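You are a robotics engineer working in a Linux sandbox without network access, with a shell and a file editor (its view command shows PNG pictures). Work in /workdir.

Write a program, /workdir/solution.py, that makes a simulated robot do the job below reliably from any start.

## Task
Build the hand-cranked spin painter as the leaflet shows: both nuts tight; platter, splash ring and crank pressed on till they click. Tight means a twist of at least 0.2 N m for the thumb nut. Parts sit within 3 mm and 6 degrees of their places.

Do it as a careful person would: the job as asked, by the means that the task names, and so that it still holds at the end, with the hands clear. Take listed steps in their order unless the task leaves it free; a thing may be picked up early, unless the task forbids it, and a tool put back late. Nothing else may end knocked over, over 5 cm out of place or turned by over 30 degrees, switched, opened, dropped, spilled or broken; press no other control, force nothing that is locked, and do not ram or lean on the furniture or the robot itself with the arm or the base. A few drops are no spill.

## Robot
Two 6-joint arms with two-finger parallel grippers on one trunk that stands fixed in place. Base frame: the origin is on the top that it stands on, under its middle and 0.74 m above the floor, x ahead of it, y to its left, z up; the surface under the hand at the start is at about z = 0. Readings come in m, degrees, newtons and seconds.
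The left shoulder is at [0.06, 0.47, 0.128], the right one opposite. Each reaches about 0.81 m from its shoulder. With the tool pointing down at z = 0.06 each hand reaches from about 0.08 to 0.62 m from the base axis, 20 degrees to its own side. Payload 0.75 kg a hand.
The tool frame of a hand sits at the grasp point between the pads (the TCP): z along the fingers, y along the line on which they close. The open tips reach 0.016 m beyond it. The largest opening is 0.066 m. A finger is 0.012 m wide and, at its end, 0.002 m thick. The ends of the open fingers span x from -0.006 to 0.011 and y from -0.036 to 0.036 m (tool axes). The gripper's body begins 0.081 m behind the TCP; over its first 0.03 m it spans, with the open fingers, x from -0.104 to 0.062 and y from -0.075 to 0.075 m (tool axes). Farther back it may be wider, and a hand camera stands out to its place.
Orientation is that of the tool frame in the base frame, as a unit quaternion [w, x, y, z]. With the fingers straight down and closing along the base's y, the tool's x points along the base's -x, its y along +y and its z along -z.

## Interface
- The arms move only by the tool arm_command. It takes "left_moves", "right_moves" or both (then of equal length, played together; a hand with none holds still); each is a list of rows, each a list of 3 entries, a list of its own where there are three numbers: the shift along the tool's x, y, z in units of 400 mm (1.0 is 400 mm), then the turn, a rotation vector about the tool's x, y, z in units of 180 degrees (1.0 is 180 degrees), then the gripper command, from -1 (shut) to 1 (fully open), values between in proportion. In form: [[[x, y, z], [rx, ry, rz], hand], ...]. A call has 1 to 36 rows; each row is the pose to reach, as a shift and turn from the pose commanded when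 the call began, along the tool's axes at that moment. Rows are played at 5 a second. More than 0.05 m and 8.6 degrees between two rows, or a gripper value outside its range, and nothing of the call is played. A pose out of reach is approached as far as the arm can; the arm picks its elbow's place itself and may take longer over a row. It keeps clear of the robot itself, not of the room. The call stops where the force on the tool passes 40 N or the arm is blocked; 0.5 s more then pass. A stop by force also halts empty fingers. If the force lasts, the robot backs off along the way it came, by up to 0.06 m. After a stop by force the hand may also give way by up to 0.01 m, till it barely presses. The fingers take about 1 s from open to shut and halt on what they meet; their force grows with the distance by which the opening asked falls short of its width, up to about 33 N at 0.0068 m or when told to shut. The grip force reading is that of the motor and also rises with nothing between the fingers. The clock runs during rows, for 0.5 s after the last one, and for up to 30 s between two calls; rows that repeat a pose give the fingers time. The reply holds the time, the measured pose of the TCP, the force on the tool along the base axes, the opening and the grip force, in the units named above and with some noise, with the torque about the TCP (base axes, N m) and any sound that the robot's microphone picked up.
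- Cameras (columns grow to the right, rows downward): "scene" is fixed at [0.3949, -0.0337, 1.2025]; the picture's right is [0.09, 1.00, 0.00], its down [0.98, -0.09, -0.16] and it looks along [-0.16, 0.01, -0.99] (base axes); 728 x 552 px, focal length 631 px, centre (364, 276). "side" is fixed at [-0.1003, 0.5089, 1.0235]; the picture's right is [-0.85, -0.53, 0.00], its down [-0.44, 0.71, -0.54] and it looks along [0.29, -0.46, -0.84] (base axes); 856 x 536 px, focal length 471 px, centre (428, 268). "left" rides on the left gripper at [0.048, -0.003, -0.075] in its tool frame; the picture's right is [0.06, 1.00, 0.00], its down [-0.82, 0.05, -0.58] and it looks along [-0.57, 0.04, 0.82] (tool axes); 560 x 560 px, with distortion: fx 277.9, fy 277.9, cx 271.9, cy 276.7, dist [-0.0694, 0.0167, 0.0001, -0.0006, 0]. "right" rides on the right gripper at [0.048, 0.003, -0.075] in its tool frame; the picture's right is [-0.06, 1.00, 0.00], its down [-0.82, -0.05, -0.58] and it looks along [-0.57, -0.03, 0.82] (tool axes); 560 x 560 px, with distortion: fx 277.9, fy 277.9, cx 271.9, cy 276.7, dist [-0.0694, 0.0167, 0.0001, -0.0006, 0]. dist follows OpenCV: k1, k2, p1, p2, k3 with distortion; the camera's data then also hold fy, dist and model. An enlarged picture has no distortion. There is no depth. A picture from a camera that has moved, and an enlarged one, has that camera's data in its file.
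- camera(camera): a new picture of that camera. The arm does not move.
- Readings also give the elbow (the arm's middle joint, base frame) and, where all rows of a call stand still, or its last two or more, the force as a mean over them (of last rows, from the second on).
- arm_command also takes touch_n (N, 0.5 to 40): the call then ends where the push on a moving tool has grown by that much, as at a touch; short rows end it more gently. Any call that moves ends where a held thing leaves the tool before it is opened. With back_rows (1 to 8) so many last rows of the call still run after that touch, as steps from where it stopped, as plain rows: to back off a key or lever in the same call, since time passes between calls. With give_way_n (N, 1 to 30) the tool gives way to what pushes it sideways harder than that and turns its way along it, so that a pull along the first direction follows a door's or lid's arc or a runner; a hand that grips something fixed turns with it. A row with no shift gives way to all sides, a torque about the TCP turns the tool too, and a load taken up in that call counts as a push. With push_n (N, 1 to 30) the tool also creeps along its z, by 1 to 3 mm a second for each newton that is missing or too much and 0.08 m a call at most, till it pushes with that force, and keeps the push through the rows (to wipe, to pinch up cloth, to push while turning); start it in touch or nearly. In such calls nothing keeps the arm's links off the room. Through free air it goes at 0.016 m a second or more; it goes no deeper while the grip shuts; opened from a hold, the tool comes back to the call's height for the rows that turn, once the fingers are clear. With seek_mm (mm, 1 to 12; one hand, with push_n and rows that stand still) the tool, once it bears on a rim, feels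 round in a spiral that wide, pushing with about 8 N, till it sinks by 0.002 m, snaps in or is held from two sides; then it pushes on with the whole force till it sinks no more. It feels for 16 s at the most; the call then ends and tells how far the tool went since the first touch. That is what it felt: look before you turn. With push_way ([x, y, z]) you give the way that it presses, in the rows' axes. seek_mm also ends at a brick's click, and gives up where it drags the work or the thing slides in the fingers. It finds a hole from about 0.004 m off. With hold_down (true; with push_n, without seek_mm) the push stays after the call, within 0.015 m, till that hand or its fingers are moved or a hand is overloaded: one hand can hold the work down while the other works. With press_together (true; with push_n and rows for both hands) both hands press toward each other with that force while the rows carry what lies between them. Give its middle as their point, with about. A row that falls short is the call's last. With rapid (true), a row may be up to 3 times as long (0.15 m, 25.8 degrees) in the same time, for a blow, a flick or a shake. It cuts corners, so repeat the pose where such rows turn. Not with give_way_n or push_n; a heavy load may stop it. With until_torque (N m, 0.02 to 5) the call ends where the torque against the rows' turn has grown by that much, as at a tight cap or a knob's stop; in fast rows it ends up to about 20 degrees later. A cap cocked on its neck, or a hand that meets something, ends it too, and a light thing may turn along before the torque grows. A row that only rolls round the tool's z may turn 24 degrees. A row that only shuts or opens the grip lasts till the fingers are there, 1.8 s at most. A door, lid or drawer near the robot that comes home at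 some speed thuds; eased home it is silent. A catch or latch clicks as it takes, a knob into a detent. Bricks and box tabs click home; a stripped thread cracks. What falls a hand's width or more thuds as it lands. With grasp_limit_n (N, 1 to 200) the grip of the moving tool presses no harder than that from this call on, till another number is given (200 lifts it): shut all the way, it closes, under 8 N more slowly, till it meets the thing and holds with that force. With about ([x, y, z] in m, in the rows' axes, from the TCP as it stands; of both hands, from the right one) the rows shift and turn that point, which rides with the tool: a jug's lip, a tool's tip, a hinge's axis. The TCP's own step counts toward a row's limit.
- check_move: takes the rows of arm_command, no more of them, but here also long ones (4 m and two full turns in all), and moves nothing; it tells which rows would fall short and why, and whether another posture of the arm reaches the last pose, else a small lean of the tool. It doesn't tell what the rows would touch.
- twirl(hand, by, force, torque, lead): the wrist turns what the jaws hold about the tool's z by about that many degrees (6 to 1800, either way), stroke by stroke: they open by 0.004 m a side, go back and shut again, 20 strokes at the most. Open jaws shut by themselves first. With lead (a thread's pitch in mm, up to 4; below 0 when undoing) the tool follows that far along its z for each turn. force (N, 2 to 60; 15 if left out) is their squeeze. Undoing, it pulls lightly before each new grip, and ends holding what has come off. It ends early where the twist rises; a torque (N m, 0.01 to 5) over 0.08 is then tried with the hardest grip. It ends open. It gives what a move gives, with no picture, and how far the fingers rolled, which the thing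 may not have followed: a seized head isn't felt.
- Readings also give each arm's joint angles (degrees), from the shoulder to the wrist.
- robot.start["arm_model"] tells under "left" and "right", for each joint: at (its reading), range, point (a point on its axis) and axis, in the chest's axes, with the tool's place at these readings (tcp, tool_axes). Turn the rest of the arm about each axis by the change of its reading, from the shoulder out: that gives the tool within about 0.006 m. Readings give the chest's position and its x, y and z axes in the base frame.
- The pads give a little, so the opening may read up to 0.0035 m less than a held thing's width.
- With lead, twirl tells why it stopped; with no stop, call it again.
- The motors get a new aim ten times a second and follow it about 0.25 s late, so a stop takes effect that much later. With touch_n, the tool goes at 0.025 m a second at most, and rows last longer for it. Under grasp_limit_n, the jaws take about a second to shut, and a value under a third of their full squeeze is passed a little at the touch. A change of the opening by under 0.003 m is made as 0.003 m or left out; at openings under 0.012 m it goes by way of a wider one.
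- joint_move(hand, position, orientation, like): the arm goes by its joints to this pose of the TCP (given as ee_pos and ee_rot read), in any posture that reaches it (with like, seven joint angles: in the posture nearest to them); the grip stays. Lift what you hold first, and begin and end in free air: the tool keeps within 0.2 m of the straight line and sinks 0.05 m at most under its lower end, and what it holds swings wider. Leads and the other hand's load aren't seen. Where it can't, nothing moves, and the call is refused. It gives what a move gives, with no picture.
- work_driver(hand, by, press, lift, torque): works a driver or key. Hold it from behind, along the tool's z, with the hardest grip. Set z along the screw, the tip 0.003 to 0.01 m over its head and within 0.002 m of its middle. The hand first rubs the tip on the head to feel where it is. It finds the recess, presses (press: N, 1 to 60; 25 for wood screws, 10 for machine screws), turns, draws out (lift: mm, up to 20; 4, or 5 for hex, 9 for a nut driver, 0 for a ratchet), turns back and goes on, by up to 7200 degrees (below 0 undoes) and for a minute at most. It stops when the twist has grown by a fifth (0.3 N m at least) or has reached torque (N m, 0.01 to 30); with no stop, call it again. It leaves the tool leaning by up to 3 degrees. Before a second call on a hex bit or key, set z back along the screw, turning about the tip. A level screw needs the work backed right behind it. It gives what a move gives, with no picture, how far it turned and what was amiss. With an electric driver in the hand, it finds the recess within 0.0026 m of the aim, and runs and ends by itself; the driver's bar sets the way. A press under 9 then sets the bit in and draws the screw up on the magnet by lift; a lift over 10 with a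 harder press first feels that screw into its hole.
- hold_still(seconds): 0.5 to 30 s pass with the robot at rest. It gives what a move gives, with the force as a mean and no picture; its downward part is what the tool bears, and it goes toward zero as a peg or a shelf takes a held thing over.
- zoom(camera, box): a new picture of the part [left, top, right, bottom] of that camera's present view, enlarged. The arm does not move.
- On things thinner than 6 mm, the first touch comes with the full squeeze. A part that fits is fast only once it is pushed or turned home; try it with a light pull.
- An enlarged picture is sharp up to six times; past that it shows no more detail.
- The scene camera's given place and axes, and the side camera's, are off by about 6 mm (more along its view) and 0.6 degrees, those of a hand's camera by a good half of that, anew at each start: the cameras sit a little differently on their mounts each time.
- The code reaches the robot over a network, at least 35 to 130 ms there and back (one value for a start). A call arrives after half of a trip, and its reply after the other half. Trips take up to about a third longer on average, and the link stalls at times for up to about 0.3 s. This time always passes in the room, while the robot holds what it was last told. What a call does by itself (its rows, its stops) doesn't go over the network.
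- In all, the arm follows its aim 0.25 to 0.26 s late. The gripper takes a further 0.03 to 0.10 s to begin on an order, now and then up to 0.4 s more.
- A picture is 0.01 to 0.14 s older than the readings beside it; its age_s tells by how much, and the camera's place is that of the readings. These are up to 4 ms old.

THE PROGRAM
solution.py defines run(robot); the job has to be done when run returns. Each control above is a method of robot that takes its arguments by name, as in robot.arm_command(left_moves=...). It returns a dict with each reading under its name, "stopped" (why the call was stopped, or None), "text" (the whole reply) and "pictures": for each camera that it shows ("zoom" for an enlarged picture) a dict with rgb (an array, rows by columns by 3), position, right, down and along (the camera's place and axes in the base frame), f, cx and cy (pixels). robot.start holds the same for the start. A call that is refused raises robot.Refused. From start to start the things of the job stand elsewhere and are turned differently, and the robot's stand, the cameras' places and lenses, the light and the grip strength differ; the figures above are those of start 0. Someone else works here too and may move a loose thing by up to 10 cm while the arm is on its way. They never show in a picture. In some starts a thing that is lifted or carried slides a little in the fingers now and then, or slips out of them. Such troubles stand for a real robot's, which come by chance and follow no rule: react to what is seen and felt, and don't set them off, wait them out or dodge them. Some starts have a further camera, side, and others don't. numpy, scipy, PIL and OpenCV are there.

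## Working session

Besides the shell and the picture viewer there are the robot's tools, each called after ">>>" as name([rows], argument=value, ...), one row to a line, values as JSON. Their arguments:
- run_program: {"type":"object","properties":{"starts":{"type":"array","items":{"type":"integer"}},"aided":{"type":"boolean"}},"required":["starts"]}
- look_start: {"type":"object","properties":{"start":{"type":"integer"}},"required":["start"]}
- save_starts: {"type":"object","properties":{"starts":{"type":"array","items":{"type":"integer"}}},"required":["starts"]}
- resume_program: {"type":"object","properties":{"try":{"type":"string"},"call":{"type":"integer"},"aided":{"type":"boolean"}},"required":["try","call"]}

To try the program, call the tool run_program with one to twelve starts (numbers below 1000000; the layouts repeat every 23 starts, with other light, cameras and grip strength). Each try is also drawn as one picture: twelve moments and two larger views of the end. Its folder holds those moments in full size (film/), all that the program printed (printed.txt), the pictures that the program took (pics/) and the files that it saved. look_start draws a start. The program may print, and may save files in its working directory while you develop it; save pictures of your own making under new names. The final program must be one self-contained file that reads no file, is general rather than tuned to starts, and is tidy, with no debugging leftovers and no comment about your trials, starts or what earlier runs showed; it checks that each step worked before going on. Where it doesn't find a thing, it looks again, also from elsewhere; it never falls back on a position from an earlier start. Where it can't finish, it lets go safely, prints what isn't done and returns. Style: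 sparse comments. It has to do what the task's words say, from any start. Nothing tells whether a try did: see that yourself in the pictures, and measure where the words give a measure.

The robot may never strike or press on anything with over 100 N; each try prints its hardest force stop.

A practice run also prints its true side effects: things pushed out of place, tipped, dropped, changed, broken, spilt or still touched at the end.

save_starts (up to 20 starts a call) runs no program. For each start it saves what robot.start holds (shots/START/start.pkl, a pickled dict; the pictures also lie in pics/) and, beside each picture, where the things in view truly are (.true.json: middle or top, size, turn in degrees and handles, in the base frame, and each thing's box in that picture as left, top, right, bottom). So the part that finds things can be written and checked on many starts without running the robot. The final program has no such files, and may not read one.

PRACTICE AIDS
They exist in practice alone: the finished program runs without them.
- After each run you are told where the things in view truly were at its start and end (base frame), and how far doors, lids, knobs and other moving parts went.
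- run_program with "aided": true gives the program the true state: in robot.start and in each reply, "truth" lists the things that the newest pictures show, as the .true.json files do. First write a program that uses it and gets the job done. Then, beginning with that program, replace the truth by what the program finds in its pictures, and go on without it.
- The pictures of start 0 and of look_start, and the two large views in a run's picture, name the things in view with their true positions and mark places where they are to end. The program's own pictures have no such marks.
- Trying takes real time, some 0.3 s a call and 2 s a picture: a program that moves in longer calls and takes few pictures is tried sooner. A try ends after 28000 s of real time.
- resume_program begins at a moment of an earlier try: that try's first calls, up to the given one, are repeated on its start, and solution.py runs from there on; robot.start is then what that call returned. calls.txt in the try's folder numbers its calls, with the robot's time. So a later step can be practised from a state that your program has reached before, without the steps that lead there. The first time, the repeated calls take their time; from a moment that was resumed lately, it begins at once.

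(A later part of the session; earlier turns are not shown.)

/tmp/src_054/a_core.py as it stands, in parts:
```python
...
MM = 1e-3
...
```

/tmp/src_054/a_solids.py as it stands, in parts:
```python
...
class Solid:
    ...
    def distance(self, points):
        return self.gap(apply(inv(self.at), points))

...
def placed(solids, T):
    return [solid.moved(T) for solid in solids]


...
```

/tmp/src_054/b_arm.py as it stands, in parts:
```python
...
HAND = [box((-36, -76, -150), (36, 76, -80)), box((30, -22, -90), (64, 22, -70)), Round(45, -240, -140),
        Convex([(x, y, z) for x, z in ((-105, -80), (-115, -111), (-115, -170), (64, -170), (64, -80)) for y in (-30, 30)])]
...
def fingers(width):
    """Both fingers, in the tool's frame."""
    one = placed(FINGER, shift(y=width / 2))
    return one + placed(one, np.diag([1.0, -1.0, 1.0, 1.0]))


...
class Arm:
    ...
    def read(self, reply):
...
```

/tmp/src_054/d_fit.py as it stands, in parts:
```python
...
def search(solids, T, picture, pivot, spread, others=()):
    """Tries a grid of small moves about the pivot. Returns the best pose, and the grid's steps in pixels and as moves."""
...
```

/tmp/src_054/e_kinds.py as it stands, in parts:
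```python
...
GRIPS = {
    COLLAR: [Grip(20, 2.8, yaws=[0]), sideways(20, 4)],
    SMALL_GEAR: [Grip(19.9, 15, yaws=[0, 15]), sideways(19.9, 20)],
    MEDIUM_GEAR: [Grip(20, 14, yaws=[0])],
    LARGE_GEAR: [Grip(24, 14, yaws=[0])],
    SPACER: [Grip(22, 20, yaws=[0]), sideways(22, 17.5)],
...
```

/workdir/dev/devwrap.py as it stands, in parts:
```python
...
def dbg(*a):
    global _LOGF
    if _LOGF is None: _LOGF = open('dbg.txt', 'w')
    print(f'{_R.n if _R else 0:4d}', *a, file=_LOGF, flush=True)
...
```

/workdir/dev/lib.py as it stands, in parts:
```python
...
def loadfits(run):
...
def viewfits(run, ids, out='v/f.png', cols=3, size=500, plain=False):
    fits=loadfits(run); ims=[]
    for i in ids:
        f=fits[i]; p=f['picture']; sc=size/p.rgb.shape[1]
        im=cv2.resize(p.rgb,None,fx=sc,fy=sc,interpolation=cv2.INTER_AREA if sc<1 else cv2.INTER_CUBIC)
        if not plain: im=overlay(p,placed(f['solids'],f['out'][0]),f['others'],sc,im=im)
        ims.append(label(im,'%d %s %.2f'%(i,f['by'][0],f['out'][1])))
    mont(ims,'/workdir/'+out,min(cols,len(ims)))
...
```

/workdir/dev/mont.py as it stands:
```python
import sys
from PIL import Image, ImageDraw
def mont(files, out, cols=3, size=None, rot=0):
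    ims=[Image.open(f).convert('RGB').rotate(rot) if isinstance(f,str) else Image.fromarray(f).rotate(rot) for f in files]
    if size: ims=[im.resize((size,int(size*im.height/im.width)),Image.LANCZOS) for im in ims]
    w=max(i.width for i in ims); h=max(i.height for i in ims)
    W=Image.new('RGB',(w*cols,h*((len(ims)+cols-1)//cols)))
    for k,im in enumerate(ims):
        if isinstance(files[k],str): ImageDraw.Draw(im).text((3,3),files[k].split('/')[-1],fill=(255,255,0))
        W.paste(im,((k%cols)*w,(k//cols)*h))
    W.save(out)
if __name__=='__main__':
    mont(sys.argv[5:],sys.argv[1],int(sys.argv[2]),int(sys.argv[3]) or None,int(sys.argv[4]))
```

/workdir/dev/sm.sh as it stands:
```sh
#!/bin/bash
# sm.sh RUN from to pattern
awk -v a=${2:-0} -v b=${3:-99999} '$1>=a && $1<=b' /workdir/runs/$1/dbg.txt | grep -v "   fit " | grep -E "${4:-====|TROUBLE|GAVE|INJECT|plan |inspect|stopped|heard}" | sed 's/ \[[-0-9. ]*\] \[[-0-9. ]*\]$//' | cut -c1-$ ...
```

View /workdir/runs/054_start12/film.png

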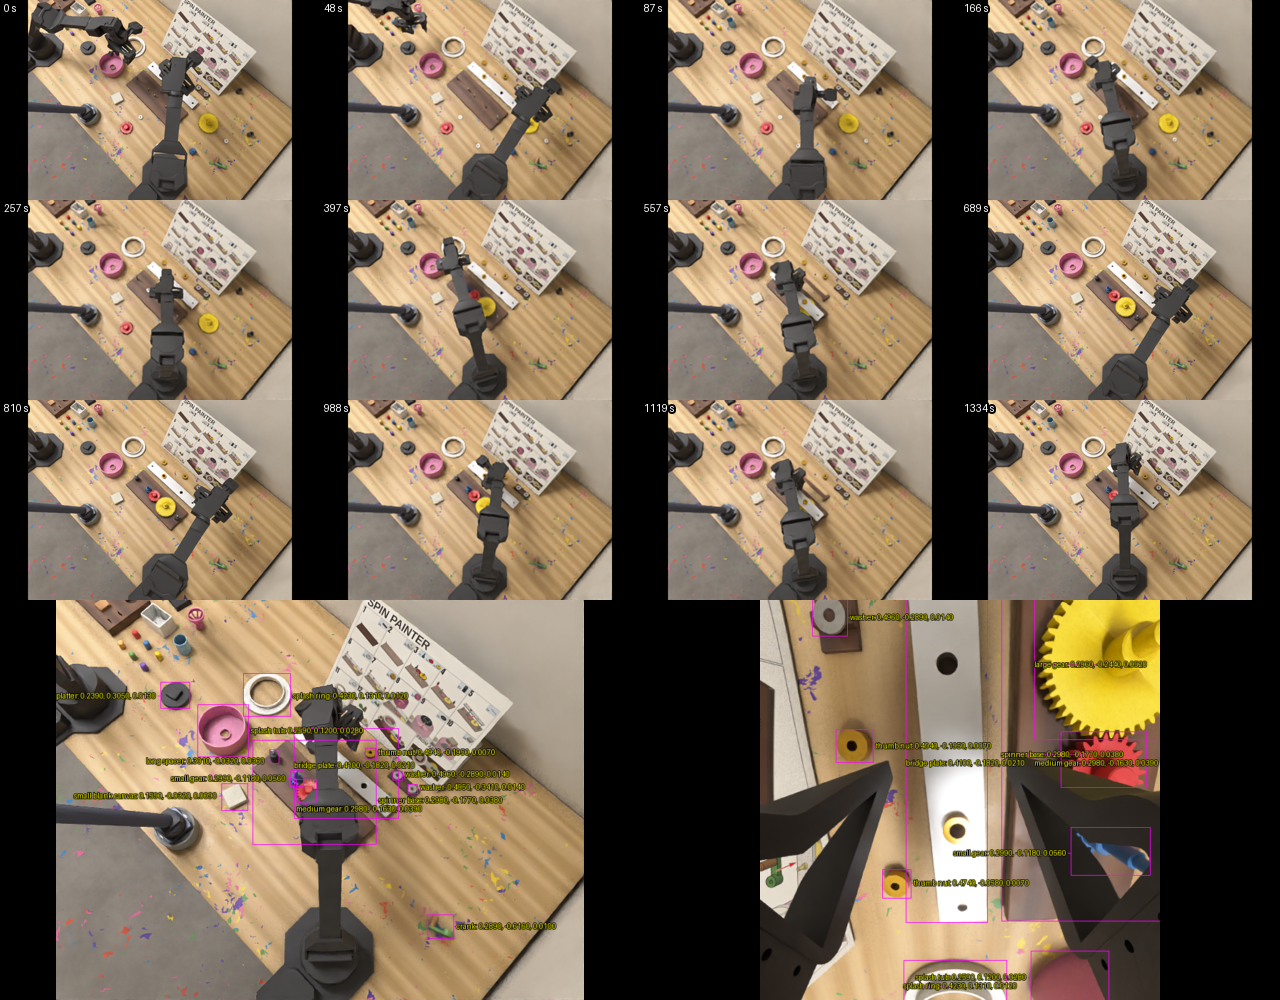

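```bash
cd /workdir; dev/sm.sh 054_start17 0 9999 "==== seat (8|9|13|14|15)|TROUBLE|plan (bridge|splash tub|platter)|inspect (bridge|splash tub|platter)|bridge plate \[.*\] [0-9.]*$" 170; sed -n '/==== seat 13/,/==== seat 14/p' runs/054_start17/dbg.txt | grep -v -E "genexpr|rummage|  fit " | cut -c1-150 | head -100
```

```text
 156 bridge plate [411.2 -81.2 12.0 | 89.9 tilt 0.0] 1.02
 504 ==== seat 8 bridge plate real 831 clock 486.2
 504 plan bridge plate [411.2 -81.2 12.0 | 89.9 tilt 0.0] direct right 1.4 1.4 0.0
 508 inspect bridge plate [411.0 -82.9 12.0 | 89.9 tilt 0.0] 0.53 0.94 
 548 TROUBLE the hand met something on its way down 
 585 plan bridge plate [419.7 -95.5 0.0 | -90.1 tilt 0.0] direct right 2.7 0.7 2.0
 590 inspect bridge plate [412.1 -82.6 12.0 | 89.9 tilt 0.0] 0.50 0.94 
 590 TROUBLE the bridge plate lies otherwise than it had seemed 
 618 plan bridge plate [412.1 -82.6 12.0 | 89.9 tilt 0.0] direct right 2.5 0.4 2.1
 622 inspect bridge plate [412.1 -84.8 12.5 | -90.0 tilt 0.1] 0.83 0.94 
 622 TROUBLE the bridge plate lies otherwise than it had seemed 
 648 plan bridge plate [412.1 -84.8 12.5 | -90.0 tilt 0.1] direct right 5.6 1.8 3.8
 652 inspect bridge plate [411.8 -82.7 11.5 | -90.1 tilt 0.1] 0.88 0.94 
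 744 ==== seat 9 washer real 1478 clock 810.7
1104 ==== seat 13 splash tub real 2416 clock 1316.4
1104 plan splash tub [109.6 301.4 0.0 | 0.0 tilt 0.0] direct left 4.0 1.8 2.2
1110 inspect splash tub [109.9 301.3 0.7 | 0.0 tilt 0.0] 0.76 1.00 
1115 TROUBLE the hand met something on its way down 
1133 plan splash tub [111.9 299.0 0.0 | 0.0 tilt 0.0] direct left 4.0 1.8 2.2
1138 inspect splash tub [112.1 298.8 0.0 | 0.0 tilt 0.0] 0.70 1.00 
1143 TROUBLE the hand met something on its way down 
1161 plan splash tub [113.8 296.9 0.0 | 0.0 tilt 0.0] direct left 4.4 1.8 2.6
1167 inspect splash tub [113.7 296.6 0.7 | -0.0 tilt 0.1] 0.75 1.00 
1172 TROUBLE the hand met something on its way down 
1190 plan splash tub [114.8 295.2 0.0 | 0.0 tilt 0.0] direct left 4.8 1.8 3.1
1195 inspect splash tub [114.8 295.2 0.0 | 0.0 tilt 0.0] 0.73 0.98 
1200 TROUBLE the hand met something on its way down 
1218 plan splash tub [116.9 293.6 0.0 | 0.0 tilt 0.0] direct left 5.0 3.2 1.9
1223 inspect splash tub [116.8 293.3 0.5 | 0.0 tilt 0.0] 0.67 0.97 
1263 ==== seat 14 platter real 2720 clock 1524.9
1263 plan platter [425.2 331.2 0.0 | 76.6 tilt 0.0] direct left 0.9 0.4 0.4
1268 inspect platter [425.0 330.9 0.0 | 52.4 tilt 0.0] 0.62 1.00 
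1268 TROUBLE the platter lies otherwise than it had seemed 
1285 plan platter [425.0 330.9 0.0 | 52.4 tilt 0.0] direct left 1.3 0.4 0.8
1290 inspect platter [425.2 331.7 0.0 | 52.1 tilt 0.0] 0.63 1.00 
1336 ==== seat 15 small blank canvas real 2938 clock 1640.0
1104 ==== seat 13 splash tub real 2416 clock 1316.4
1104 plan splash tub [109.6 301.4 0.0 | 0.0 tilt 0.0] direct left 4.0 1.8 2.2 [-74.  -2. 140.   2.  64.   4.] [-73.  44.  54.  22.  83.  94.]
1108 sight (-0.19 0.25 0.00 | 0.00 0.00 -0.00) 0.77
1110 inspect splash tub [109.9 301.3 0.7 | 0.0 tilt 0.0] 0.76 1.00 
1111    approach [ 1.77 -2.11 50.29] [-0.7 -0.3  1.3]
1112    approach [ 1.76 -1.29 27.89] [-0.6 -0.2  1.3]
1113    approach [ 2.   -1.65 16.22] [-0.8 -1.1  1.4]
1114    approach [ 2.07 -1.44  8.99] [ 0.3 -1.3  3.8]
1115    approach [ 1.33 -1.5   6.13] [ 1.   0.6 11. ]
1115 TROUBLE the hand met something on its way down 
1119 find_work (0.22 0.07 0.00 | 0.00 0.00 0.08) 0.55 0.55
1133 plan splash tub [111.9 299.0 0.0 | 0.0 tilt 0.0] direct left 4.0 1.8 2.2 [-69.  -2. 139.  -2.  64.  -4.] [-57.  42.  57. -18.  80. -94.]
1136 sight (0.10 0.26 0.00 | 0.00 0.00 -0.00) 0.81
1138 inspect splash tub [112.1 298.8 0.0 | 0.0 tilt 0.0] 0.70 1.00 
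1139    approach [ 2.55 -1.68 48.64] [ 0.3 -0.5  1.5]
1140    approach [ 2.98 -2.41 28.29] [ 1.2 -2.   1.7]
1141    approach [ 2.23 -1.48 16.83] [ 1.  -0.4  2. ]
1142    approach [ 1.35 -1.09  9.73] [ 0.9 -0.7  4.1]
1143    approach [ 0.73 -1.66  6.73] [ 2.4  2.  17.8]
1143 TROUBLE the hand met something on its way down 
1147 find_work (-0.21 0.27 0.00 | 0.00 0.00 -0.09) 0.55 0.55
1161 plan splash tub [113.8 296.9 0.0 | 0.0 tilt 0.0] direct left 4.4 1.8 2.6 [-77.  -2. 139.   7.  63.  12.] [-71.  35.  70.  19.  66. 123.]
1164 sight (-0.00 0.15 0.00 | 0.00 0.00 -0.00) 0.75
1167 inspect splash tub [113.7 296.6 0.7 | -0.0 tilt 0.1] 0.75 1.00 
1168    approach [ 1.25 -0.95 48.53] [ 0.5 -0.4  1.9]
1169    approach [ 1.8  -1.96 27.96] [-0.8 -1.8  2. ]
1170    approach [ 2.08 -1.26 16.87] [-1.6 -1.9  1.7]
1171    approach [ 1.88 -2.16  9.09] [-0.1  0.   3.4]
1172    approach [ 1.73 -0.57  6.24] [ 1.4  0.1 12.6]
1172 TROUBLE the hand met something on its way down 
1176 find_work (0.14 0.38 0.00 | 0.00 0.00 0.03) 0.55 0.55
1190 plan splash tub [114.8 295.2 0.0 | 0.0 tilt 0.0] direct left 4.8 1.8 3.1 [-64.  -2. 139.  -5.  63. -12.] [ -59.   33.   72.  -15.   64. -123.]
1193 sight (-0.05 -0.11 0.00 | 0.00 0.00 0.00) 0.86
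1195 inspect splash tub [114.8 295.2 0.0 | 0.0 tilt 0.0] 0.73 0.98 
1196    approach [ 1.56 -1.1  49.34] [-0.2 -1.   1.8]
1197    approach [ 3.28 -2.49 29.2 ] [-0.8 -0.4  1.7]
1198    approach [ 2.24 -0.75 16.59] [ 0.1 -0.3  2.2]
1199    approach [ 1.47 -1.37  9.75] [0.7 0.  2.8]
1200    approach [ 0.9  -2.04  6.47] [ 1.2  2.1 14.4]
1200 TROUBLE the hand met something on its way down 
1204 find_work (-0.12 0.92 0.00 | 0.00 0.00 -0.06) 0.55 0.55
1218 plan splash tub [116.9 293.6 0.0 | 0.0 tilt 0.0] direct left 5.0 3.2 1.9 [ -87.   -7.  145.   19.   58. -141.] [-70.  35.  68.  19.  67. -56.]
1221 sight (0.09 -0.24 0.00 | 0.00 0.00 0.00) 0.90
1223 inspect splash tub [116.8 293.3 0.5 | 0.0 tilt 0.0] 0.67 0.97 
1224    approach [ 2.4  -0.58 49.35] [-0.6 -0.6  1.6]
1225    approach [ 2.2  -1.45 28.13] [ 0.8 -1.   1.6]
1226    approach [ 2.34 -1.35 16.56] [ 0.4 -0.9  2.4]
1227    approach [ 2.34 -1.54  8.52] [ 0.7 -0.5  2.5]
1228    approach [1.64 0.37 4.95] [ 0.6 -0.6  2.7]
1229    approach [ 1.03 -0.58  1.61] [ 1.6 -0.4  0.9]
1230    approach [ 0.44 -0.48  0.23] [ 2.1 -1.   7.5]
1231 grasp width 0.0305 0.0314 32.8
1234 feel splash tub (0.55 0.16 -0.05 | 0.07 0.30 -0.00) 0.61 width 0.0305
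1234    carry (179.50 -322.78 39.16 | -0.29 -0.34 -61.74)
1236 feel splash tub (-0.20 0.04 0.13 | 0.02 -0.32 -0.00) 0.59 width 0.0305
1236    carry (-1.78 0.17 -9.15 | 1.23 0.47 -0.59)
1238 feel splash tub (0.00 -0.02 0.06 | 0.07 -0.03 0.00) 0.59 width 0.0305
1238    carry (-1.27 0.61 -7.88 | 0.74 0.18 0.04)
1240 feel splash tub (-0.00 0.01 0.02 | -0.05 -0.05 -0.00) 0.57 width 0.0305
1240    carry (-0.48 -0.15 -5.11 | 0.44 -0.01 -0.15)
1241    approach [ 2.6  -1.74 26.75] [ 0.8 -3.   0.9]
1242    approach [ 2.33 -0.69 15.43] [-0.5 -1.3  1.6]
1243    approach [ 3.29 -0.26  9.3 ] [ 0.8 -1.1  0.7]
1244    approach [ 1.05 -0.47  5.18] [ 1.  -1.5  1.3]
1245    approach [0.65 0.33 2.06] [ 1.2 -1.7  2.1]
1246    approach [-0.44 -0.45  0.88] [ 0.3 -1.3  1.4]
1247    approach [-0.8   0.28 -1.03] [-1.5  3.8 -0.4]
1249    approach [ 2.02 -0.47  8.02] [ 2.7 -7.8  0.3]
1250    approach [ 2.23 -0.01  5.41] [ 2.8 -5.9 -1. ]
1251    approach [ 2.16 -0.19  4.01] [ 2.5 -5.1  1.4]
1252    approach [-0.18 -0.03  1.79] [ 2.6 -5.9 -0.3]
1253    approach [-0.09  0.1   0.32] [ 2.2 -5.8  0.8]
1254    lower [-0.56  0.27  4.51] [ 2.4 -4.5  1.7]
1255    lower [-0.53 -0.8   2.65] [ 0.8 -4.6  1.3]
1256    lower [-0.49  0.53 -0.89] [ 2.9 -6.3  0.4]
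1257 feel splash tub (-0.08 -0.00 0.06 | 0.04 0.11 0.00) 0.64 width 0.0305
1257 peck [0. 0.] (-0.40 0.50 3.58 | -1.19 -0.17 0.14) -4.1 [ 2.9 -6.3  0.4]
1258    lower [ 0.13 -0.19  0.3 ] [ 1.4 -4.1  2.7]
1259 feel splash tub (0.11 0.02 -0.11 | -0.08 0.28 -0.00) 0.62 width 0.0305
1259 sunk 1.0 (-0.40 0.37 1.36 | -1.23 0.02 0.26) 1.7 [ 1.4 -4.1  2.7]
1263 check splash tub (-0.11 0.80 0.13 | -0.07 -0.17 0.00) 0.69 0.97 excess 0.3
1263 ==== seat 14 platter real 2720 clock 1524.9
```

```bash
cd /workdir/dev; export PYTHONPATH=.:$PYTHONPATH; cat > /tmp/t3.py <<'E'
exec(open('/workdir/dev/lib.py').read())
for kind,grips in GRIPS.items():
    for gi,g in enumerate(grips):
        n=len(set(round(float(np.degrees(np.arctan2(G[0,2],-G[2,2])))) for G in g.tools))
        out=[]
        for G in g.tools[:13]:
            out.append('%4.0f'%(min(s.distance(kind.surface).min() for s in placed(HAND+fingers(g.opening),G))/MM))
        print('%-20s'%kind.name,gi,len(g.tools),' '.join(out))
E
python /tmp/t3.py; cd ..; for f in runs/04[3-9]*/dbg.txt runs/05*/dbg.txt; do grep -h "plan splash tub" $f | head -1 | sed 's/.*\] \(direct\|relay\)/\1/' | awk -v f=$f '{print $0, f}' | cut -c1-130; done | awk '$4>1.7 || $5>1.7'
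```

```text
axle collar          0 13    6    5    5    5    5    5    5    5    5    5    5    6    6
axle collar          1 10    6    6    6    6    6    6    6    6    6    6
small gear           0 26    3    3    3    2    2    3    2    2    2    2    2    2    2
small gear           1 10    1    1    1    2    3    2    2    1    1    0
medium gear          0 13    3    2    2    2    2    2    1    1    1    1    1    1    1
large gear           0 13    3    2    2    2    2    2    1    1    1    1    1    1    1
long spacer          0 13    5    5    5    5    5    5    5    5    5    5    5    5    5
long spacer          1 10    5    6    6    6    5    5    6    6    6    5
bridge plate         0 26  -29  -20    1    5    5    5    5    5    5    5    5    5   -8
bridge plate         1 26  -29  -17    2    2    2    2    2    2    2    2    2    2   -6
washer               0 13    6    6    6    6    6    6    6    6    6    6    6    6    6
thumb nut            0 1    6
thumb nut            1 13    6    6    6    6    6    6    6    6    6    6    6    6    6
thumb nut            2 13    5    5    5    5    5    5    5    5    5    5    5    5    6
thumb nut            3 10    6    6    6    6    6    6    6    6    6    5
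splash tub           0 13  -11  -11  -10   -8   -3    0   -0   -1   -3   -8  -10  -11  -11
platter              0 13    1    2    1    1    1    1    0    0    0    1    0    0    0
platter              1 14   -2   -2   -2   -2   -2   -2   -2   -2   -2   -2   -2   -2   -2
small blank canvas   0 13    5    5    5    5    5    5    5    5    5    5    5    5    5
splash ring          0 26   -4   -0    1    1    1    1   -0   -0   -0   -0   -0   -0   -3
crank                0 26    6    5    5    5    5    5    5    5    5    5    5    6    6
crank                1 26    5    5    5    5    5    5    5    5    5    5    5    5    5
crank                2 10    2    4    6    6    5    5    6    5    4    2
crank                3 10    5    6    5    4    2    2    4    6    6    5
crank                4 54    5    5    5    5    5    5    5    5    5    5    5    5    5
crank                5 54    5    5    5    5    5    5    5    5    5    5    5    5    5
direct left 4.0 1.8 2.2 [-74.  -2. 140.   2.  64.   4.] [-73.  44.  54.  22.  83.  94.] runs/054_start17/dbg.txt
```

```bash
cd /workdir; sed -n '/==== seat 16/,/==== seat 17/p' runs/054_start14/dbg.txt | grep -v -E "genexpr|rummage|  fit |  approach|  lower" | cut -c1-160 | head -110
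```

```text
1250 ==== seat 16 splash ring real 2538 clock 1455.6
1250 plan splash ring [442.0 65.7 0.0 | 0.0 tilt 0.0] relay [170.0 105.0 0.0 | 105.0 tilt 0.0] left 1.2 0.0 0.0 [-50.  45.  57.  -4.  78.   8.] [-78.  15. 110. 
1253 inspect splash ring [442.1 65.5 -1.5 | 0.0 tilt 0.0] 0.82 0.89 
1260 grasp width 0.0011 0.0032 33.2
1262 feel splash ring (-1.16 0.20 -0.85 | -0.22 0.16 0.00) 0.83 width 0.0011
1262    carry (-275.66 44.65 -21.57 | -0.46 -0.04 -14.18)
1264 feel splash ring (-0.00 -0.13 -0.09 | 0.13 0.01 -0.00) 0.77 width 0.0011
1264    carry (0.49 0.14 -0.70 | 0.05 -0.17 0.33)
1276 plan splash ring [170.2 103.6 0.0 | -14.1 tilt 0.0] direct right 1.2 0.0 1.2 [76. 47. 54. -1. 78. 43.] [ 51.   5. 101.  -1.  74.  50.]
1280 sight (-0.29 0.17 0.00 | 0.00 0.00 0.00) 0.78
1282 inspect splash ring [164.1 104.8 -0.7 | -14.1 tilt 0.0] 0.82 0.77 
1289 grasp width 0.0011 0.0032 32.9
1291 feel splash ring (0.49 0.53 -0.32 | -0.64 0.28 -0.00) 0.81 width 0.0011
1291    carry (129.07 -247.83 95.43 | -0.23 -0.54 -32.26)
1293 feel splash ring (-0.09 -0.02 -0.15 | 0.13 -0.17 -0.00) 0.81 width 0.0011
1293    carry (-1.61 -0.60 2.48 | 0.53 -0.12 0.12)
1302 feel splash ring (0.38 0.48 -1.63 | -1.82 0.13 0.00) 0.82 width 0.0014
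1302 peck [0. 0.] (-0.34 0.32 3.19 | 1.92 -0.17 -0.40) -0.6 [0.9 0.6 4.7]
1304 feel splash ring (-0.35 -0.45 1.51 | 1.73 0.07 -0.00) 0.83 width 0.0011
1304    carry (-0.50 0.09 7.92 | 0.64 -0.47 0.41)
1306 feel splash ring (-0.01 -0.03 0.05 | 0.05 -0.05 0.00) 0.81 width 0.0011
1306    carry (-0.01 -0.05 0.51 | 0.28 -0.07 0.24)
1315 feel splash ring (0.46 0.43 -1.37 | -1.59 0.23 0.00) 0.83 width 0.0014
1315 peck [ 0.5 -0.5] (-0.06 0.44 4.21 | 1.75 0.31 0.14) 0.3 [0.2 0.3 7. ]
1318 feel splash ring (-0.36 -0.41 1.33 | 1.64 0.07 -0.00) 0.81 width 0.0011
1326 feel splash ring (0.06 -0.03 -0.02 | 0.01 0.01 -0.00) 0.81 width 0.0011
1326 peck [ 0.5  -0.75] (0.83 -0.73 5.04 | 0.77 -0.01 0.11) -0.1 [0.7 3.  4.4]
1328 feel splash ring (-0.04 0.02 -0.01 | -0.10 0.05 -0.00) 0.81 width 0.0011
1337 feel splash ring (0.14 0.42 -1.47 | -1.62 0.05 0.00) 0.83 width 0.0014
1337 peck [-0.75 -1.  ] (-0.66 -0.42 3.28 | 2.47 -0.03 0.26) 0.1 [2.8 2.6 3.6]
1339 feel splash ring (-0.15 -0.38 1.30 | 1.50 0.05 -0.00) 0.81 width 0.0011
1345 feel splash ring (0.09 -0.22 0.71 | 0.76 0.05 0.00) 0.80 width 0.0011
1345 peck [1.25 1.  ] (1.11 0.76 4.79 | 0.06 0.20 0.20) -1.0 [0.5 1.3 8.6]
1348 feel splash ring (-0.02 0.08 -0.37 | -0.32 0.00 0.00) 0.81 width 0.0011
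1362 feel splash ring (-0.06 -0.02 0.00 | 0.07 -0.05 -0.00) 0.82 width 0.0011
1362 peck [-1.25  1.25] (1.30 0.75 5.02 | 1.08 -0.83 -0.11) 0.6 [4.1 1.1 5.8]
1365 feel splash ring (0.02 0.06 -0.01 | -0.14 -0.00 0.00) 0.81 width 0.0011
1365    carry (-1.47 -1.98 1.97 | -0.88 0.43 0.12)
1367 feel splash ring (0.01 0.01 -0.07 | -0.12 0.02 0.00) 0.81 width 0.0011
1367    carry (1.18 0.13 1.19 | -0.21 -0.09 -0.06)
1376 feel splash ring (-0.14 0.51 -1.73 | -1.95 -0.16 -0.00) 0.82 width 0.0014
1376 peck [-0.25 -1.75] (0.41 -0.38 3.88 | 2.21 -0.41 0.16) 0.5 [3.8 1.4 5.2]
1379 feel splash ring (0.11 -0.43 1.54 | 1.76 0.02 -0.00) 0.81 width 0.0011
1386 feel splash ring (-0.03 -0.10 0.24 | 0.33 -0.05 -0.00) 0.81 width 0.0011
1386 peck [-1.25  1.25] (-0.21 0.92 5.06 | 0.70 -0.92 -0.07) 0.4 [3.2 1.5 4. ]
1388 feel splash ring (0.02 0.00 -0.01 | -0.05 0.00 0.00) 0.79 width 0.0011
1388 TROUBLE the splash ring does not go on 
1390 feel splash ring (0.03 0.03 -0.03 | -0.13 0.10 0.00) 0.80 width 0.0011
1390    carry (-128.99 239.59 -130.58 | 0.27 -0.03 47.24)
1392 feel splash ring (0.01 0.02 0.00 | -0.07 -0.07 0.00) 0.80 width 0.0011
1392    carry (0.69 -1.82 -13.63 | -0.91 0.07 -0.12)
1405 find_work (0.34 -0.08 0.00 | 0.00 0.00 0.05) 0.73 0.73
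1423 check splash ring (-1.65 -0.02 -1.67 | 0.01 0.35 -0.00) 0.19 0.00 excess -1.3
1426 check splash ring (-0.51 -0.87 -1.37 | 0.01 5.05 -0.00) 0.19 0.00 excess 4.4
1429 check splash ring (-0.76 1.04 -5.19 | -1.65 2.16 0.00) 0.16 0.00 excess -2.1
1429 plan splash ring [165.1 105.2 0.0 | 0.0 tilt 0.0] direct right 1.8 0.5 1.3 [75. 46. 57.  9. 80. 71.] [46.  9. 96.  7. 81. 44.]
1432 sight (1.58 0.01 0.00 | 0.00 0.00 0.00) 0.79
1434 inspect splash ring [165.0 106.4 0.0 | 0.0 tilt 0.0] 0.73 0.91 
1442 grasp width 0.0024 0.0032 33.3
1444 feel splash ring (0.16 0.52 0.10 | -0.30 0.01 -0.00) 0.80 width 0.0024
1444    carry (128.54 -250.57 93.75 | -0.19 -0.23 -1.60)
1446 feel splash ring (-0.03 0.06 -0.01 | -0.00 -0.03 0.00) 0.78 width 0.0024
1446    carry (-0.91 -0.58 0.35 | 0.14 0.04 -0.01)
1466 feel splash ring (0.15 0.07 -0.20 | -0.28 -0.04 0.00) 0.78 width 0.0024
1466 peck [0. 0.] (-0.43 0.70 1.58 | -0.02 0.01 -0.28) -4.4 [2.8 1.7 2.4]
1470 check splash ring (-1.71 0.20 -0.54 | -0.03 -0.03 0.00) 0.83 1.00 excess -0.5
1472 TROUBLE the splash ring is not seen on the tub 
1474 find_work (0.11 -0.39 0.00 | 0.00 0.00 0.07) 0.70 0.70
1492 check splash ring (-1.48 0.13 -0.35 | 0.00 0.01 -0.00) 0.81 1.00 excess -0.3
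1501    down [-0.17 -0.15 -1.95] [0.  1.7 2.1] 0.0659
1502    down [ 0.3   0.22 -3.77] [1.1 1.2 2.6] 0.0659
1503    down [ 0.4   0.23 -5.47] [-0.4  0.4  2.4] 0.0659
1504    down [ 0.11 -0.25 -7.36] [-0.1  1.   4.3] 0.0656
1505    down [ 0.39  0.03 -8.16] [0.4 0.9 9. ] 0.0651
1506    press 6 [ 293.34 -137.12  108.29] [-1.4 -1.7  6.2] 0.0648
1507    press 10 [ 293.14 -137.32  108.09] [-0.2 -1.8 11.4] 0.0648
1508    press 14 [ 293.18 -137.43  107.86] [-0.7 -0.4 15.9] 0.0645
1509    press 18 [ 292.94 -137.55  106.87] [ 0.5  0.  20.8] 0.0637
1510    press 22 [ 293.03 -137.45  106.88] [ 2.1  2.1 24.9] 0.0637
1511    [arm_command] heard: snap
1511    press 26 [ 293.36 -137.69  105.88] [ 2.8  2.7 27.2] 0.0637
1516 check splash ring (-1.07 0.35 -1.43 | 0.00 0.02 0.00) 0.78 1.00 excess -1.4
1516 ==== seat 17 crank real 2974 clock 1695.2
```

```bash
cd /workdir; python - <<'E'
import glob,re,collections
st=collections.defaultdict(list)
for f in sorted(glob.glob('runs/04[5-9]*/dbg.txt')+glob.glob('runs/05*/dbg.txt')):
    seat=None;n=0
    for l in open(f):
        m=re.search(r'==== seat (\d+) (.*) real',l)
        if m:
            if seat: st[seat].append((n,f[5:-8]))
            seat=m[2];n=0
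        elif ' peck ' in l: n+=1
    if seat: st[seat].append((n,f[5:-8]))
for k,v in st.items(): print(k,sorted(collections.Counter(n for n,_ in v).items()),[x for x in v if x[0]>4])
E
grep -h -B1 -A1 "not seen on the tub" runs/0[45]*/dbg.txt | cut -c1-150; grep -h "grasp width.* 0.0032 " runs/04[5-9]*/dbg.txt runs/05*/dbg.txt | awk '{print $4}' | sort | uniq -c | tr '\n' ' '
```

```text
axle collar [(0, 4), (1, 112), (2, 31), (3, 8), (4, 2), (5, 1), (6, 1), (9, 1)] [(9, '047_start25'), (6, '048_start29'), (5, '049_start33')]
small gear [(0, 4), (1, 37), (2, 12)] []
medium gear [(0, 2), (1, 39), (2, 7), (3, 1), (5, 1)] [(5, '048_start48')]
large gear [(0, 2), (1, 41), (2, 5)] []
long spacer [(1, 76), (2, 14), (3, 2)] []
bridge plate [(0, 1), (1, 25), (2, 14), (3, 1), (4, 2), (5, 2), (15, 1)] [(5, '051_start72'), (5, '051_start74'), (15, '054_start12')]
washer [(0, 7), (1, 54), (2, 20), (3, 5)] []
thumb nut [(0, 5), (1, 60), (2, 15), (3, 2)] []
splash tub [(0, 1), (1, 26), (2, 8), (3, 1), (5, 1), (6, 1), (10, 1)] [(10, '046_start28'), (5, '052_start77'), (6, '053_start97')]
platter [(0, 4), (1, 19), (2, 12), (3, 1), (4, 1), (8, 1)] [(8, '050_start54')]
small blank canvas [(0, 3), (1, 29), (2, 1), (3, 1), (8, 1)] [(8, '053_start94')]
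splash ring [(0, 1), (1, 25), (2, 4), (3, 1), (6, 1), (9, 1)] [(6, '047_start27'), (9, '054_start14')]
crank [(1, 20), (2, 11), (3, 1), (8, 1)] [(8, '050_start57')]
1472       fit 596 press_ring pic 438 (0.04 -0.35 0.00 | 0.00 -0.00 0.00) 0.34
1472 TROUBLE the splash ring is not seen on the tub 
1474 find_work (0.11 -0.39 0.00 | 0.00 0.00 0.07) 0.70 0.70
      4 0.0011       3 0.0012       2 0.0013       4 0.0014       2 0.0017       4 0.0018       2 0.0019       6 0.002       4 0.0021       7 0.0022       1 0.0023       1 0.0024 
```

```bash
cd /workdir; grep -h "press_ring pic" runs/04[5-9]*/dbg.txt runs/05*/dbg.txt | awk '{print $NF}' | sort -n | tr '\n' ' '; echo; for w in "sight (" "find_work" "nut \[" ; do echo "$w"; grep -h "^ *[0-9]* $w" runs/04[7-9]*/dbg.txt runs/05*/dbg.txt | grep -v 054_start16 | python -c "
import sys,re,numpy as np
v=[float(re.search(r'[\)\]] ([01]\.\d\d)',l)[1]) for l in sys.stdin]; print(len(v),np.percentile(v,[0,0.5,1,2,5,10,50]).round(2))"; done; cd dev; export PYTHONPATH=.:$PYTHONPATH; grep "press_ring pic" ../runs/054_start14/dbg.txt; python - <<'E'
exec(open('/workdir/dev/lib.py').read())
fits=loadfits('054_start14'); ids=[i for i,f in enumerate(fits) if f['by'][0]=='press_ring']
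viewfits('054_start14',ids,cols=2,size=500)
E
```

```text
0.34 0.53 0.67 0.69 0.71 0.72 0.72 0.72 0.73 0.74 0.74 0.75 0.75 0.75 0.76 0.76 0.76 0.76 0.76 0.77 0.77 0.77 0.77 0.77 0.77 0.78 0.78 0.79 0.79 0.79 0.79 0.80 0.80 
sight (
835 [0.   0.07 0.14 0.49 0.53 0.57 0.7 ]
find_work
364 [0.5  0.5  0.5  0.51 0.57 0.59 0.67]
nut \[
702 [0.29 0.34 0.35 0.38 0.48 0.61 0.73]
1472       fit 596 press_ring pic 438 (0.04 -0.35 0.00 | 0.00 -0.00 0.00) 0.34
1494       fit 599 press_ring pic 457 (0.02 0.75 0.00 | -0.00 -0.00 -0.00) 0.79
```

View /workdir/v/f.png

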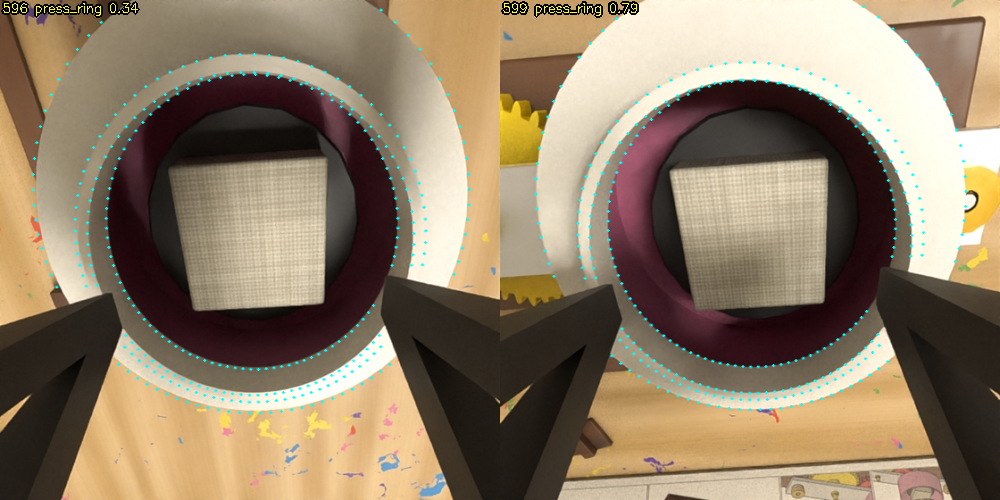

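```bash
cd /workdir; grep -H "^ *[0-9]* nut \[" runs/04[7-9]*/dbg.txt runs/05*/dbg.txt | python -c "
import sys,re,collections
d=collections.defaultdict(list)
for l in sys.stdin: d[l.split('/')[1]].append(float(re.search(r'\] ([01]\.\d\d)',l)[1]))
for k,v in d.items():
    if min(v)<0.5: print(k,v)"; grep -H "^ *[0-9]* sight (" runs/04[7-9]*/dbg.txt runs/05*/dbg.txt | awk '$NF<0.5' | grep -v 054_start16 | cut -c1-110; grep -H "track pic" runs/04[7-9]*/dbg.txt runs/05*/dbg.txt | grep -v 054_start16| awk '$NF<0.45 {split($1,a,"/"); n[a[2]]++} END {for (k in n) print k, n[k]}'
```

```text
047_start23 [0.74, 0.75, 0.74, 0.72, 0.76, 0.72, 0.7, 0.39, 0.69, 0.72, 0.73, 0.71, 0.75, 0.81, 0.73, 0.73, 0.79, 0.33]
047_start24 [0.71, 0.75, 0.79, 0.69, 0.69, 0.44, 0.85, 0.73, 0.71, 0.76, 0.72, 0.71, 0.71, 0.75, 0.83, 0.76, 0.76, 0.77, 0.36]
047_start26 [0.8, 0.79, 0.77, 0.69, 0.72, 0.78, 0.8, 0.72, 0.73, 0.73, 0.7, 0.71, 0.76, 0.69, 0.73, 0.75, 0.34, 0.76]
048_start29 [0.72, 0.68, 0.74, 0.72, 0.72, 0.72, 0.73, 0.78, 0.74, 0.73, 0.77, 0.74, 0.73, 0.74, 0.75, 0.47, 0.77, 0.76]
048_start48 [0.71, 0.73, 0.48, 0.7, 0.71, 0.81, 0.72, 0.72, 0.72]
048_start53 [0.59, 0.61, 0.61, 0.65, 0.66, 0.61, 0.63, 0.63, 0.67, 0.63, 0.61, 0.63, 0.66, 0.61, 0.62, 0.65, 0.64, 0.61, 0.57, 0.56, 0.61, 0.67, 0.31, 0.29, 0.61, 0.65, 0.68, 0.62, 0.61, 0.68, 0.59, 0.63, 0.63, 0.69, 0.6, 0.64, 0.65, 0.64, 0.61, 0.63, 0.6, 0.65, 0.62, 0.63, 0.66, 0.6, 0.58, 0.63, 0.68, 0.6, 0.61, 0.63, 0.6, 0.66, 0.63, 0.66, 0.62, 0.61, 0.61, 0.64, 0.6, 0.71, 0.59, 0.6, 0.62, 0.62, 0.68, 0.65, 0.64, 0.62, 0.64, 0.66, 0.59, 0.61, 0.65, 0.63, 0.58, 0.62, 0.59, 0.61, 0.68, 0.6, 0.61, 0.62, 0.68, 0.64, 0.7, 0.61, 0.62, 0.66, 0.64, 0.61, 0.63, 0.65, 0.48, 0.57, 0.64, 0.6, 0.61, 0.64, 0.7, 0.65, 0.62, 0.62, 0.61, 0.67, 0.63, 0.61, 0.64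, 0.67, 0.61, 0.63, 0.63, 0.61, 0.73, 0.72, 0.72, 0.72, 0.81, 0.73, 0.75, 0.43, 0.72]
049_start49 [0.74, 0.77, 0.72, 0.69, 0.69, 0.8, 0.8, 0.43, 0.44]
050_start50 [0.74, 0.82, 0.35, 0.72, 0.77, 0.81, 0.71, 0.7, 0.79, 0.53, 0.75, 0.74, 0.74, 0.73, 0.77, 0.73, 0.74, 0.75, 0.75, 0.44, 0.74]
050_start52 [0.71, 0.71, 0.49, 0.73, 0.73, 0.79, 0.8, 0.7, 0.72, 0.71, 0.77, 0.82, 0.72, 0.72, 0.8, 0.75, 0.75, 0.83]
050_start54 [0.71, 0.7, 0.73, 0.75, 0.73, 0.75, 0.74, 0.78, 0.53, 0.73, 0.73, 0.79, 0.74, 0.72, 0.75, 0.75, 0.41, 0.75]
050_start57 [0.74, 0.39, 0.72, 0.76, 0.75, 0.73, 0.74, 0.77, 0.74, 0.71, 0.73, 0.7, 0.72, 0.77, 0.42, 0.8, 0.4, 0.74]
050_start69 [0.72, 0.78, 0.77, 0.75, 0.74, 0.51, 0.78, 0.38, 0.75, 0.73, 0.82, 0.79, 0.68, 0.69, 0.77, 0.79, 0.79, 0.77]
051_start74 [0.77, 0.49, 0.53, 0.71, 0.82, 0.74, 0.73, 0.77, 0.76]
052_start73 [0.72, 0.7, 0.76, 0.49, 0.73, 0.78, 0.71, 0.74, 0.71, 0.72, 0.77, 0.78, 0.76, 0.75, 0.79, 0.81, 0.79, 0.78]
052_start77 [0.72, 0.74, 0.81, 0.37, 0.7, 0.79, 0.81, 0.71, 0.72, 0.71, 0.7, 0.74, 0.7, 0.75, 0.77, 0.78, 0.76, 0.76, 0.74]
052_start93 [0.68, 0.72, 0.74, 0.59, 0.69, 0.78, 0.76, 0.74, 0.72, 0.75, 0.83, 0.74, 0.76, 0.79, 0.74, 0.78, 0.42, 0.77, 0.76]
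053_start94 [0.71, 0.74, 0.81, 0.35, 0.71, 0.8, 0.78, 0.72, 0.46, 0.74, 0.39, 0.71, 0.7, 0.71, 0.85, 0.86, 0.36, 0.7]
053_start96 [0.76, 0.75, 0.78, 0.69, 0.73, 0.75, 0.8, 0.72, 0.76, 0.75, 0.74, 0.72, 0.73, 0.79, 0.82, 0.77, 0.42, 0.39]
053_start98 [0.71, 0.78, 0.8, 0.77, 0.73, 0.72, 0.52, 0.75, 0.7, 0.74, 0.77, 0.71, 0.73, 0.78, 0.78, 0.8, 0.41, 0.37]
054_start14 [0.75, 0.72, 0.78, 0.73, 0.73, 0.38, 0.81, 0.54, 0.76, 0.71, 0.77, 0.72, 0.71, 0.73, 0.77, 0.75, 0.74, 0.34]
054_start15 [0.79, 0.79, 0.72, 0.73, 0.75, 0.79, 0.79, 0.53, 0.35, 0.76, 0.73, 0.72, 0.68, 0.71, 0.73, 0.76, 0.34, 0.75]
054_start17 [0.73, 0.74, 0.76, 0.44, 0.39, 0.39, 0.81, 0.81, 0.65, 0.73, 0.72, 0.75, 0.77, 0.73, 0.72, 0.82, 0.75, 0.77, 0.77]
runs/047_start27/dbg.txt: 759 sight (0.19 -0.15 0.00 | 0.00 0.00 0.00) 0.49
runs/048_start56/dbg.txt: 713 sight (-0.13 0.77 0.00 | 0.00 0.00 0.00) 0.47
runs/049_start49/dbg.txt: 848 sight (-0.33 -0.17 0.00 | 0.00 0.00 -0.00) 0.45
runs/050_start54/dbg.txt: 953 sight (0.36 0.31 0.00 | 0.00 0.00 0.00) 0.49
runs/050_start69/dbg.txt: 509 sight (0.56 2.75 0.00 | 0.00 0.00 -0.00) 0.42
runs/051_start79/dbg.txt: 988 sight (0.07 -1.78 0.00 | 0.00 0.00 0.00) 0.39
runs/052_start73/dbg.txt: 861 sight (-0.19 -0.13 0.00 | 0.00 0.00 0.00) 0.44
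runs/052_start77/dbg.txt:1523 sight (2.31 -1.58 0.00 | 0.00 0.00 1.33) 0.06
runs/052_start77/dbg.txt:1555 sight (-2.68 2.30 0.00 | 0.00 0.00 1.33) 0.07
runs/052_start77/dbg.txt:1586 sight (0.03 0.08 0.00 | 0.00 0.00 1.33) 0.10
runs/052_start77/dbg.txt:1616 sight (-1.53 1.18 0.00 | 0.00 0.00 2.67) 0.11
runs/052_start77/dbg.txt:1646 sight (-1.58 1.87 0.00 | 0.00 0.00 -0.00) 0.16
runs/052_start77/dbg.txt:1677 sight (-2.40 0.83 0.00 | 0.00 0.00 -5.33) 0.07
runs/053_start96/dbg.txt:1588 sight (0.50 0.00 0.00 | 0.00 0.00 0.50) 0.00
runs/053_start96/dbg.txt:1609 sight (0.00 0.00 0.00 | 0.00 0.00 0.00) 0.00
runs/053_start98/dbg.txt:1086 sight (0.08 0.15 0.00 | 0.00 0.00 0.00) 0.48
051_start74 7
053_start95 10
053_start96 1
047_start23 2
048_start56 3
051_start79 6
050_start69 1
```

```bash
cd /workdir; ls; ls src dev; wc -l src/*.py; diff -r src /tmp/src_054 && echo same
```

```text
dev
pics
runs
shots
solution.py
src
start0
v
dev:
an.py
ba.py
base0.py
c1.py
calrun.py
col.pkl
d1.py
d2.py
d3.py
devwrap.py
dims.py
e1.py
e10.py
e11.py
e12.py
e2.py
e3.py
e4.py
e5.py
e6.py
e7.py
e8.py
e9.py
ed.py
f1.py
f2.py
final.py
fitk.py
fuzz.py
g1.py
g2.py
g3.pkl
g3.py
g4.py
h1.py
h2.py
inject.py
kin0.py
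l1.py
l2.py
l3.py
last.py
lg.py
lib.py
m1.py
m2.py
main.py
maindrop.py
mainnoside.py
mainslip.py
mk.py
mkfinal.py
mont.py
names.py
p1.py
p2.py
p3.py
p4.py
p5.py
p6.py
p7.py
q1.py
q2.py
q3.py
q4.py
q5.py
q6.py
r1.py
r2.py
r3.py
s.sh
s1.py
s2.py
s3.py
s4.py
s5.py
s6.py
selfcol.py
sm.sh
stiff.py
t1.py
t2.py
t3.py
t4.py
t5.py
t6.py
tq.py
tune.py
u1.py
u2.py
u3.py
vf.py
w1.py
w2.py
w3.py
x1.py
x2.py
x3.py
x4.py
x5.py
x6.py
y1.py
y2.py
y3.py
y4.py
y5.py
y6.py
z1.py
z2.py
z3.py
z4.py
z5.py

src:
a_core.py
a_solids.py
b_arm.py
c_calib.py
d_fit.py
e_kinds.py
f_find.py
g_room.py
h_survey.py
i_hands.py
j_build.py
   159 src/a_core.py
   167 src/a_solids.py
   255 src/b_arm.py
    97 src/c_calib.py
    98 src/d_fit.py
   146 src/e_kinds.py
   252 src/f_find.py
   259 src/g_room.py
   208 src/h_survey.py
   217 src/i_hands.py
   417 src/j_build.py
  2275 total
same
```

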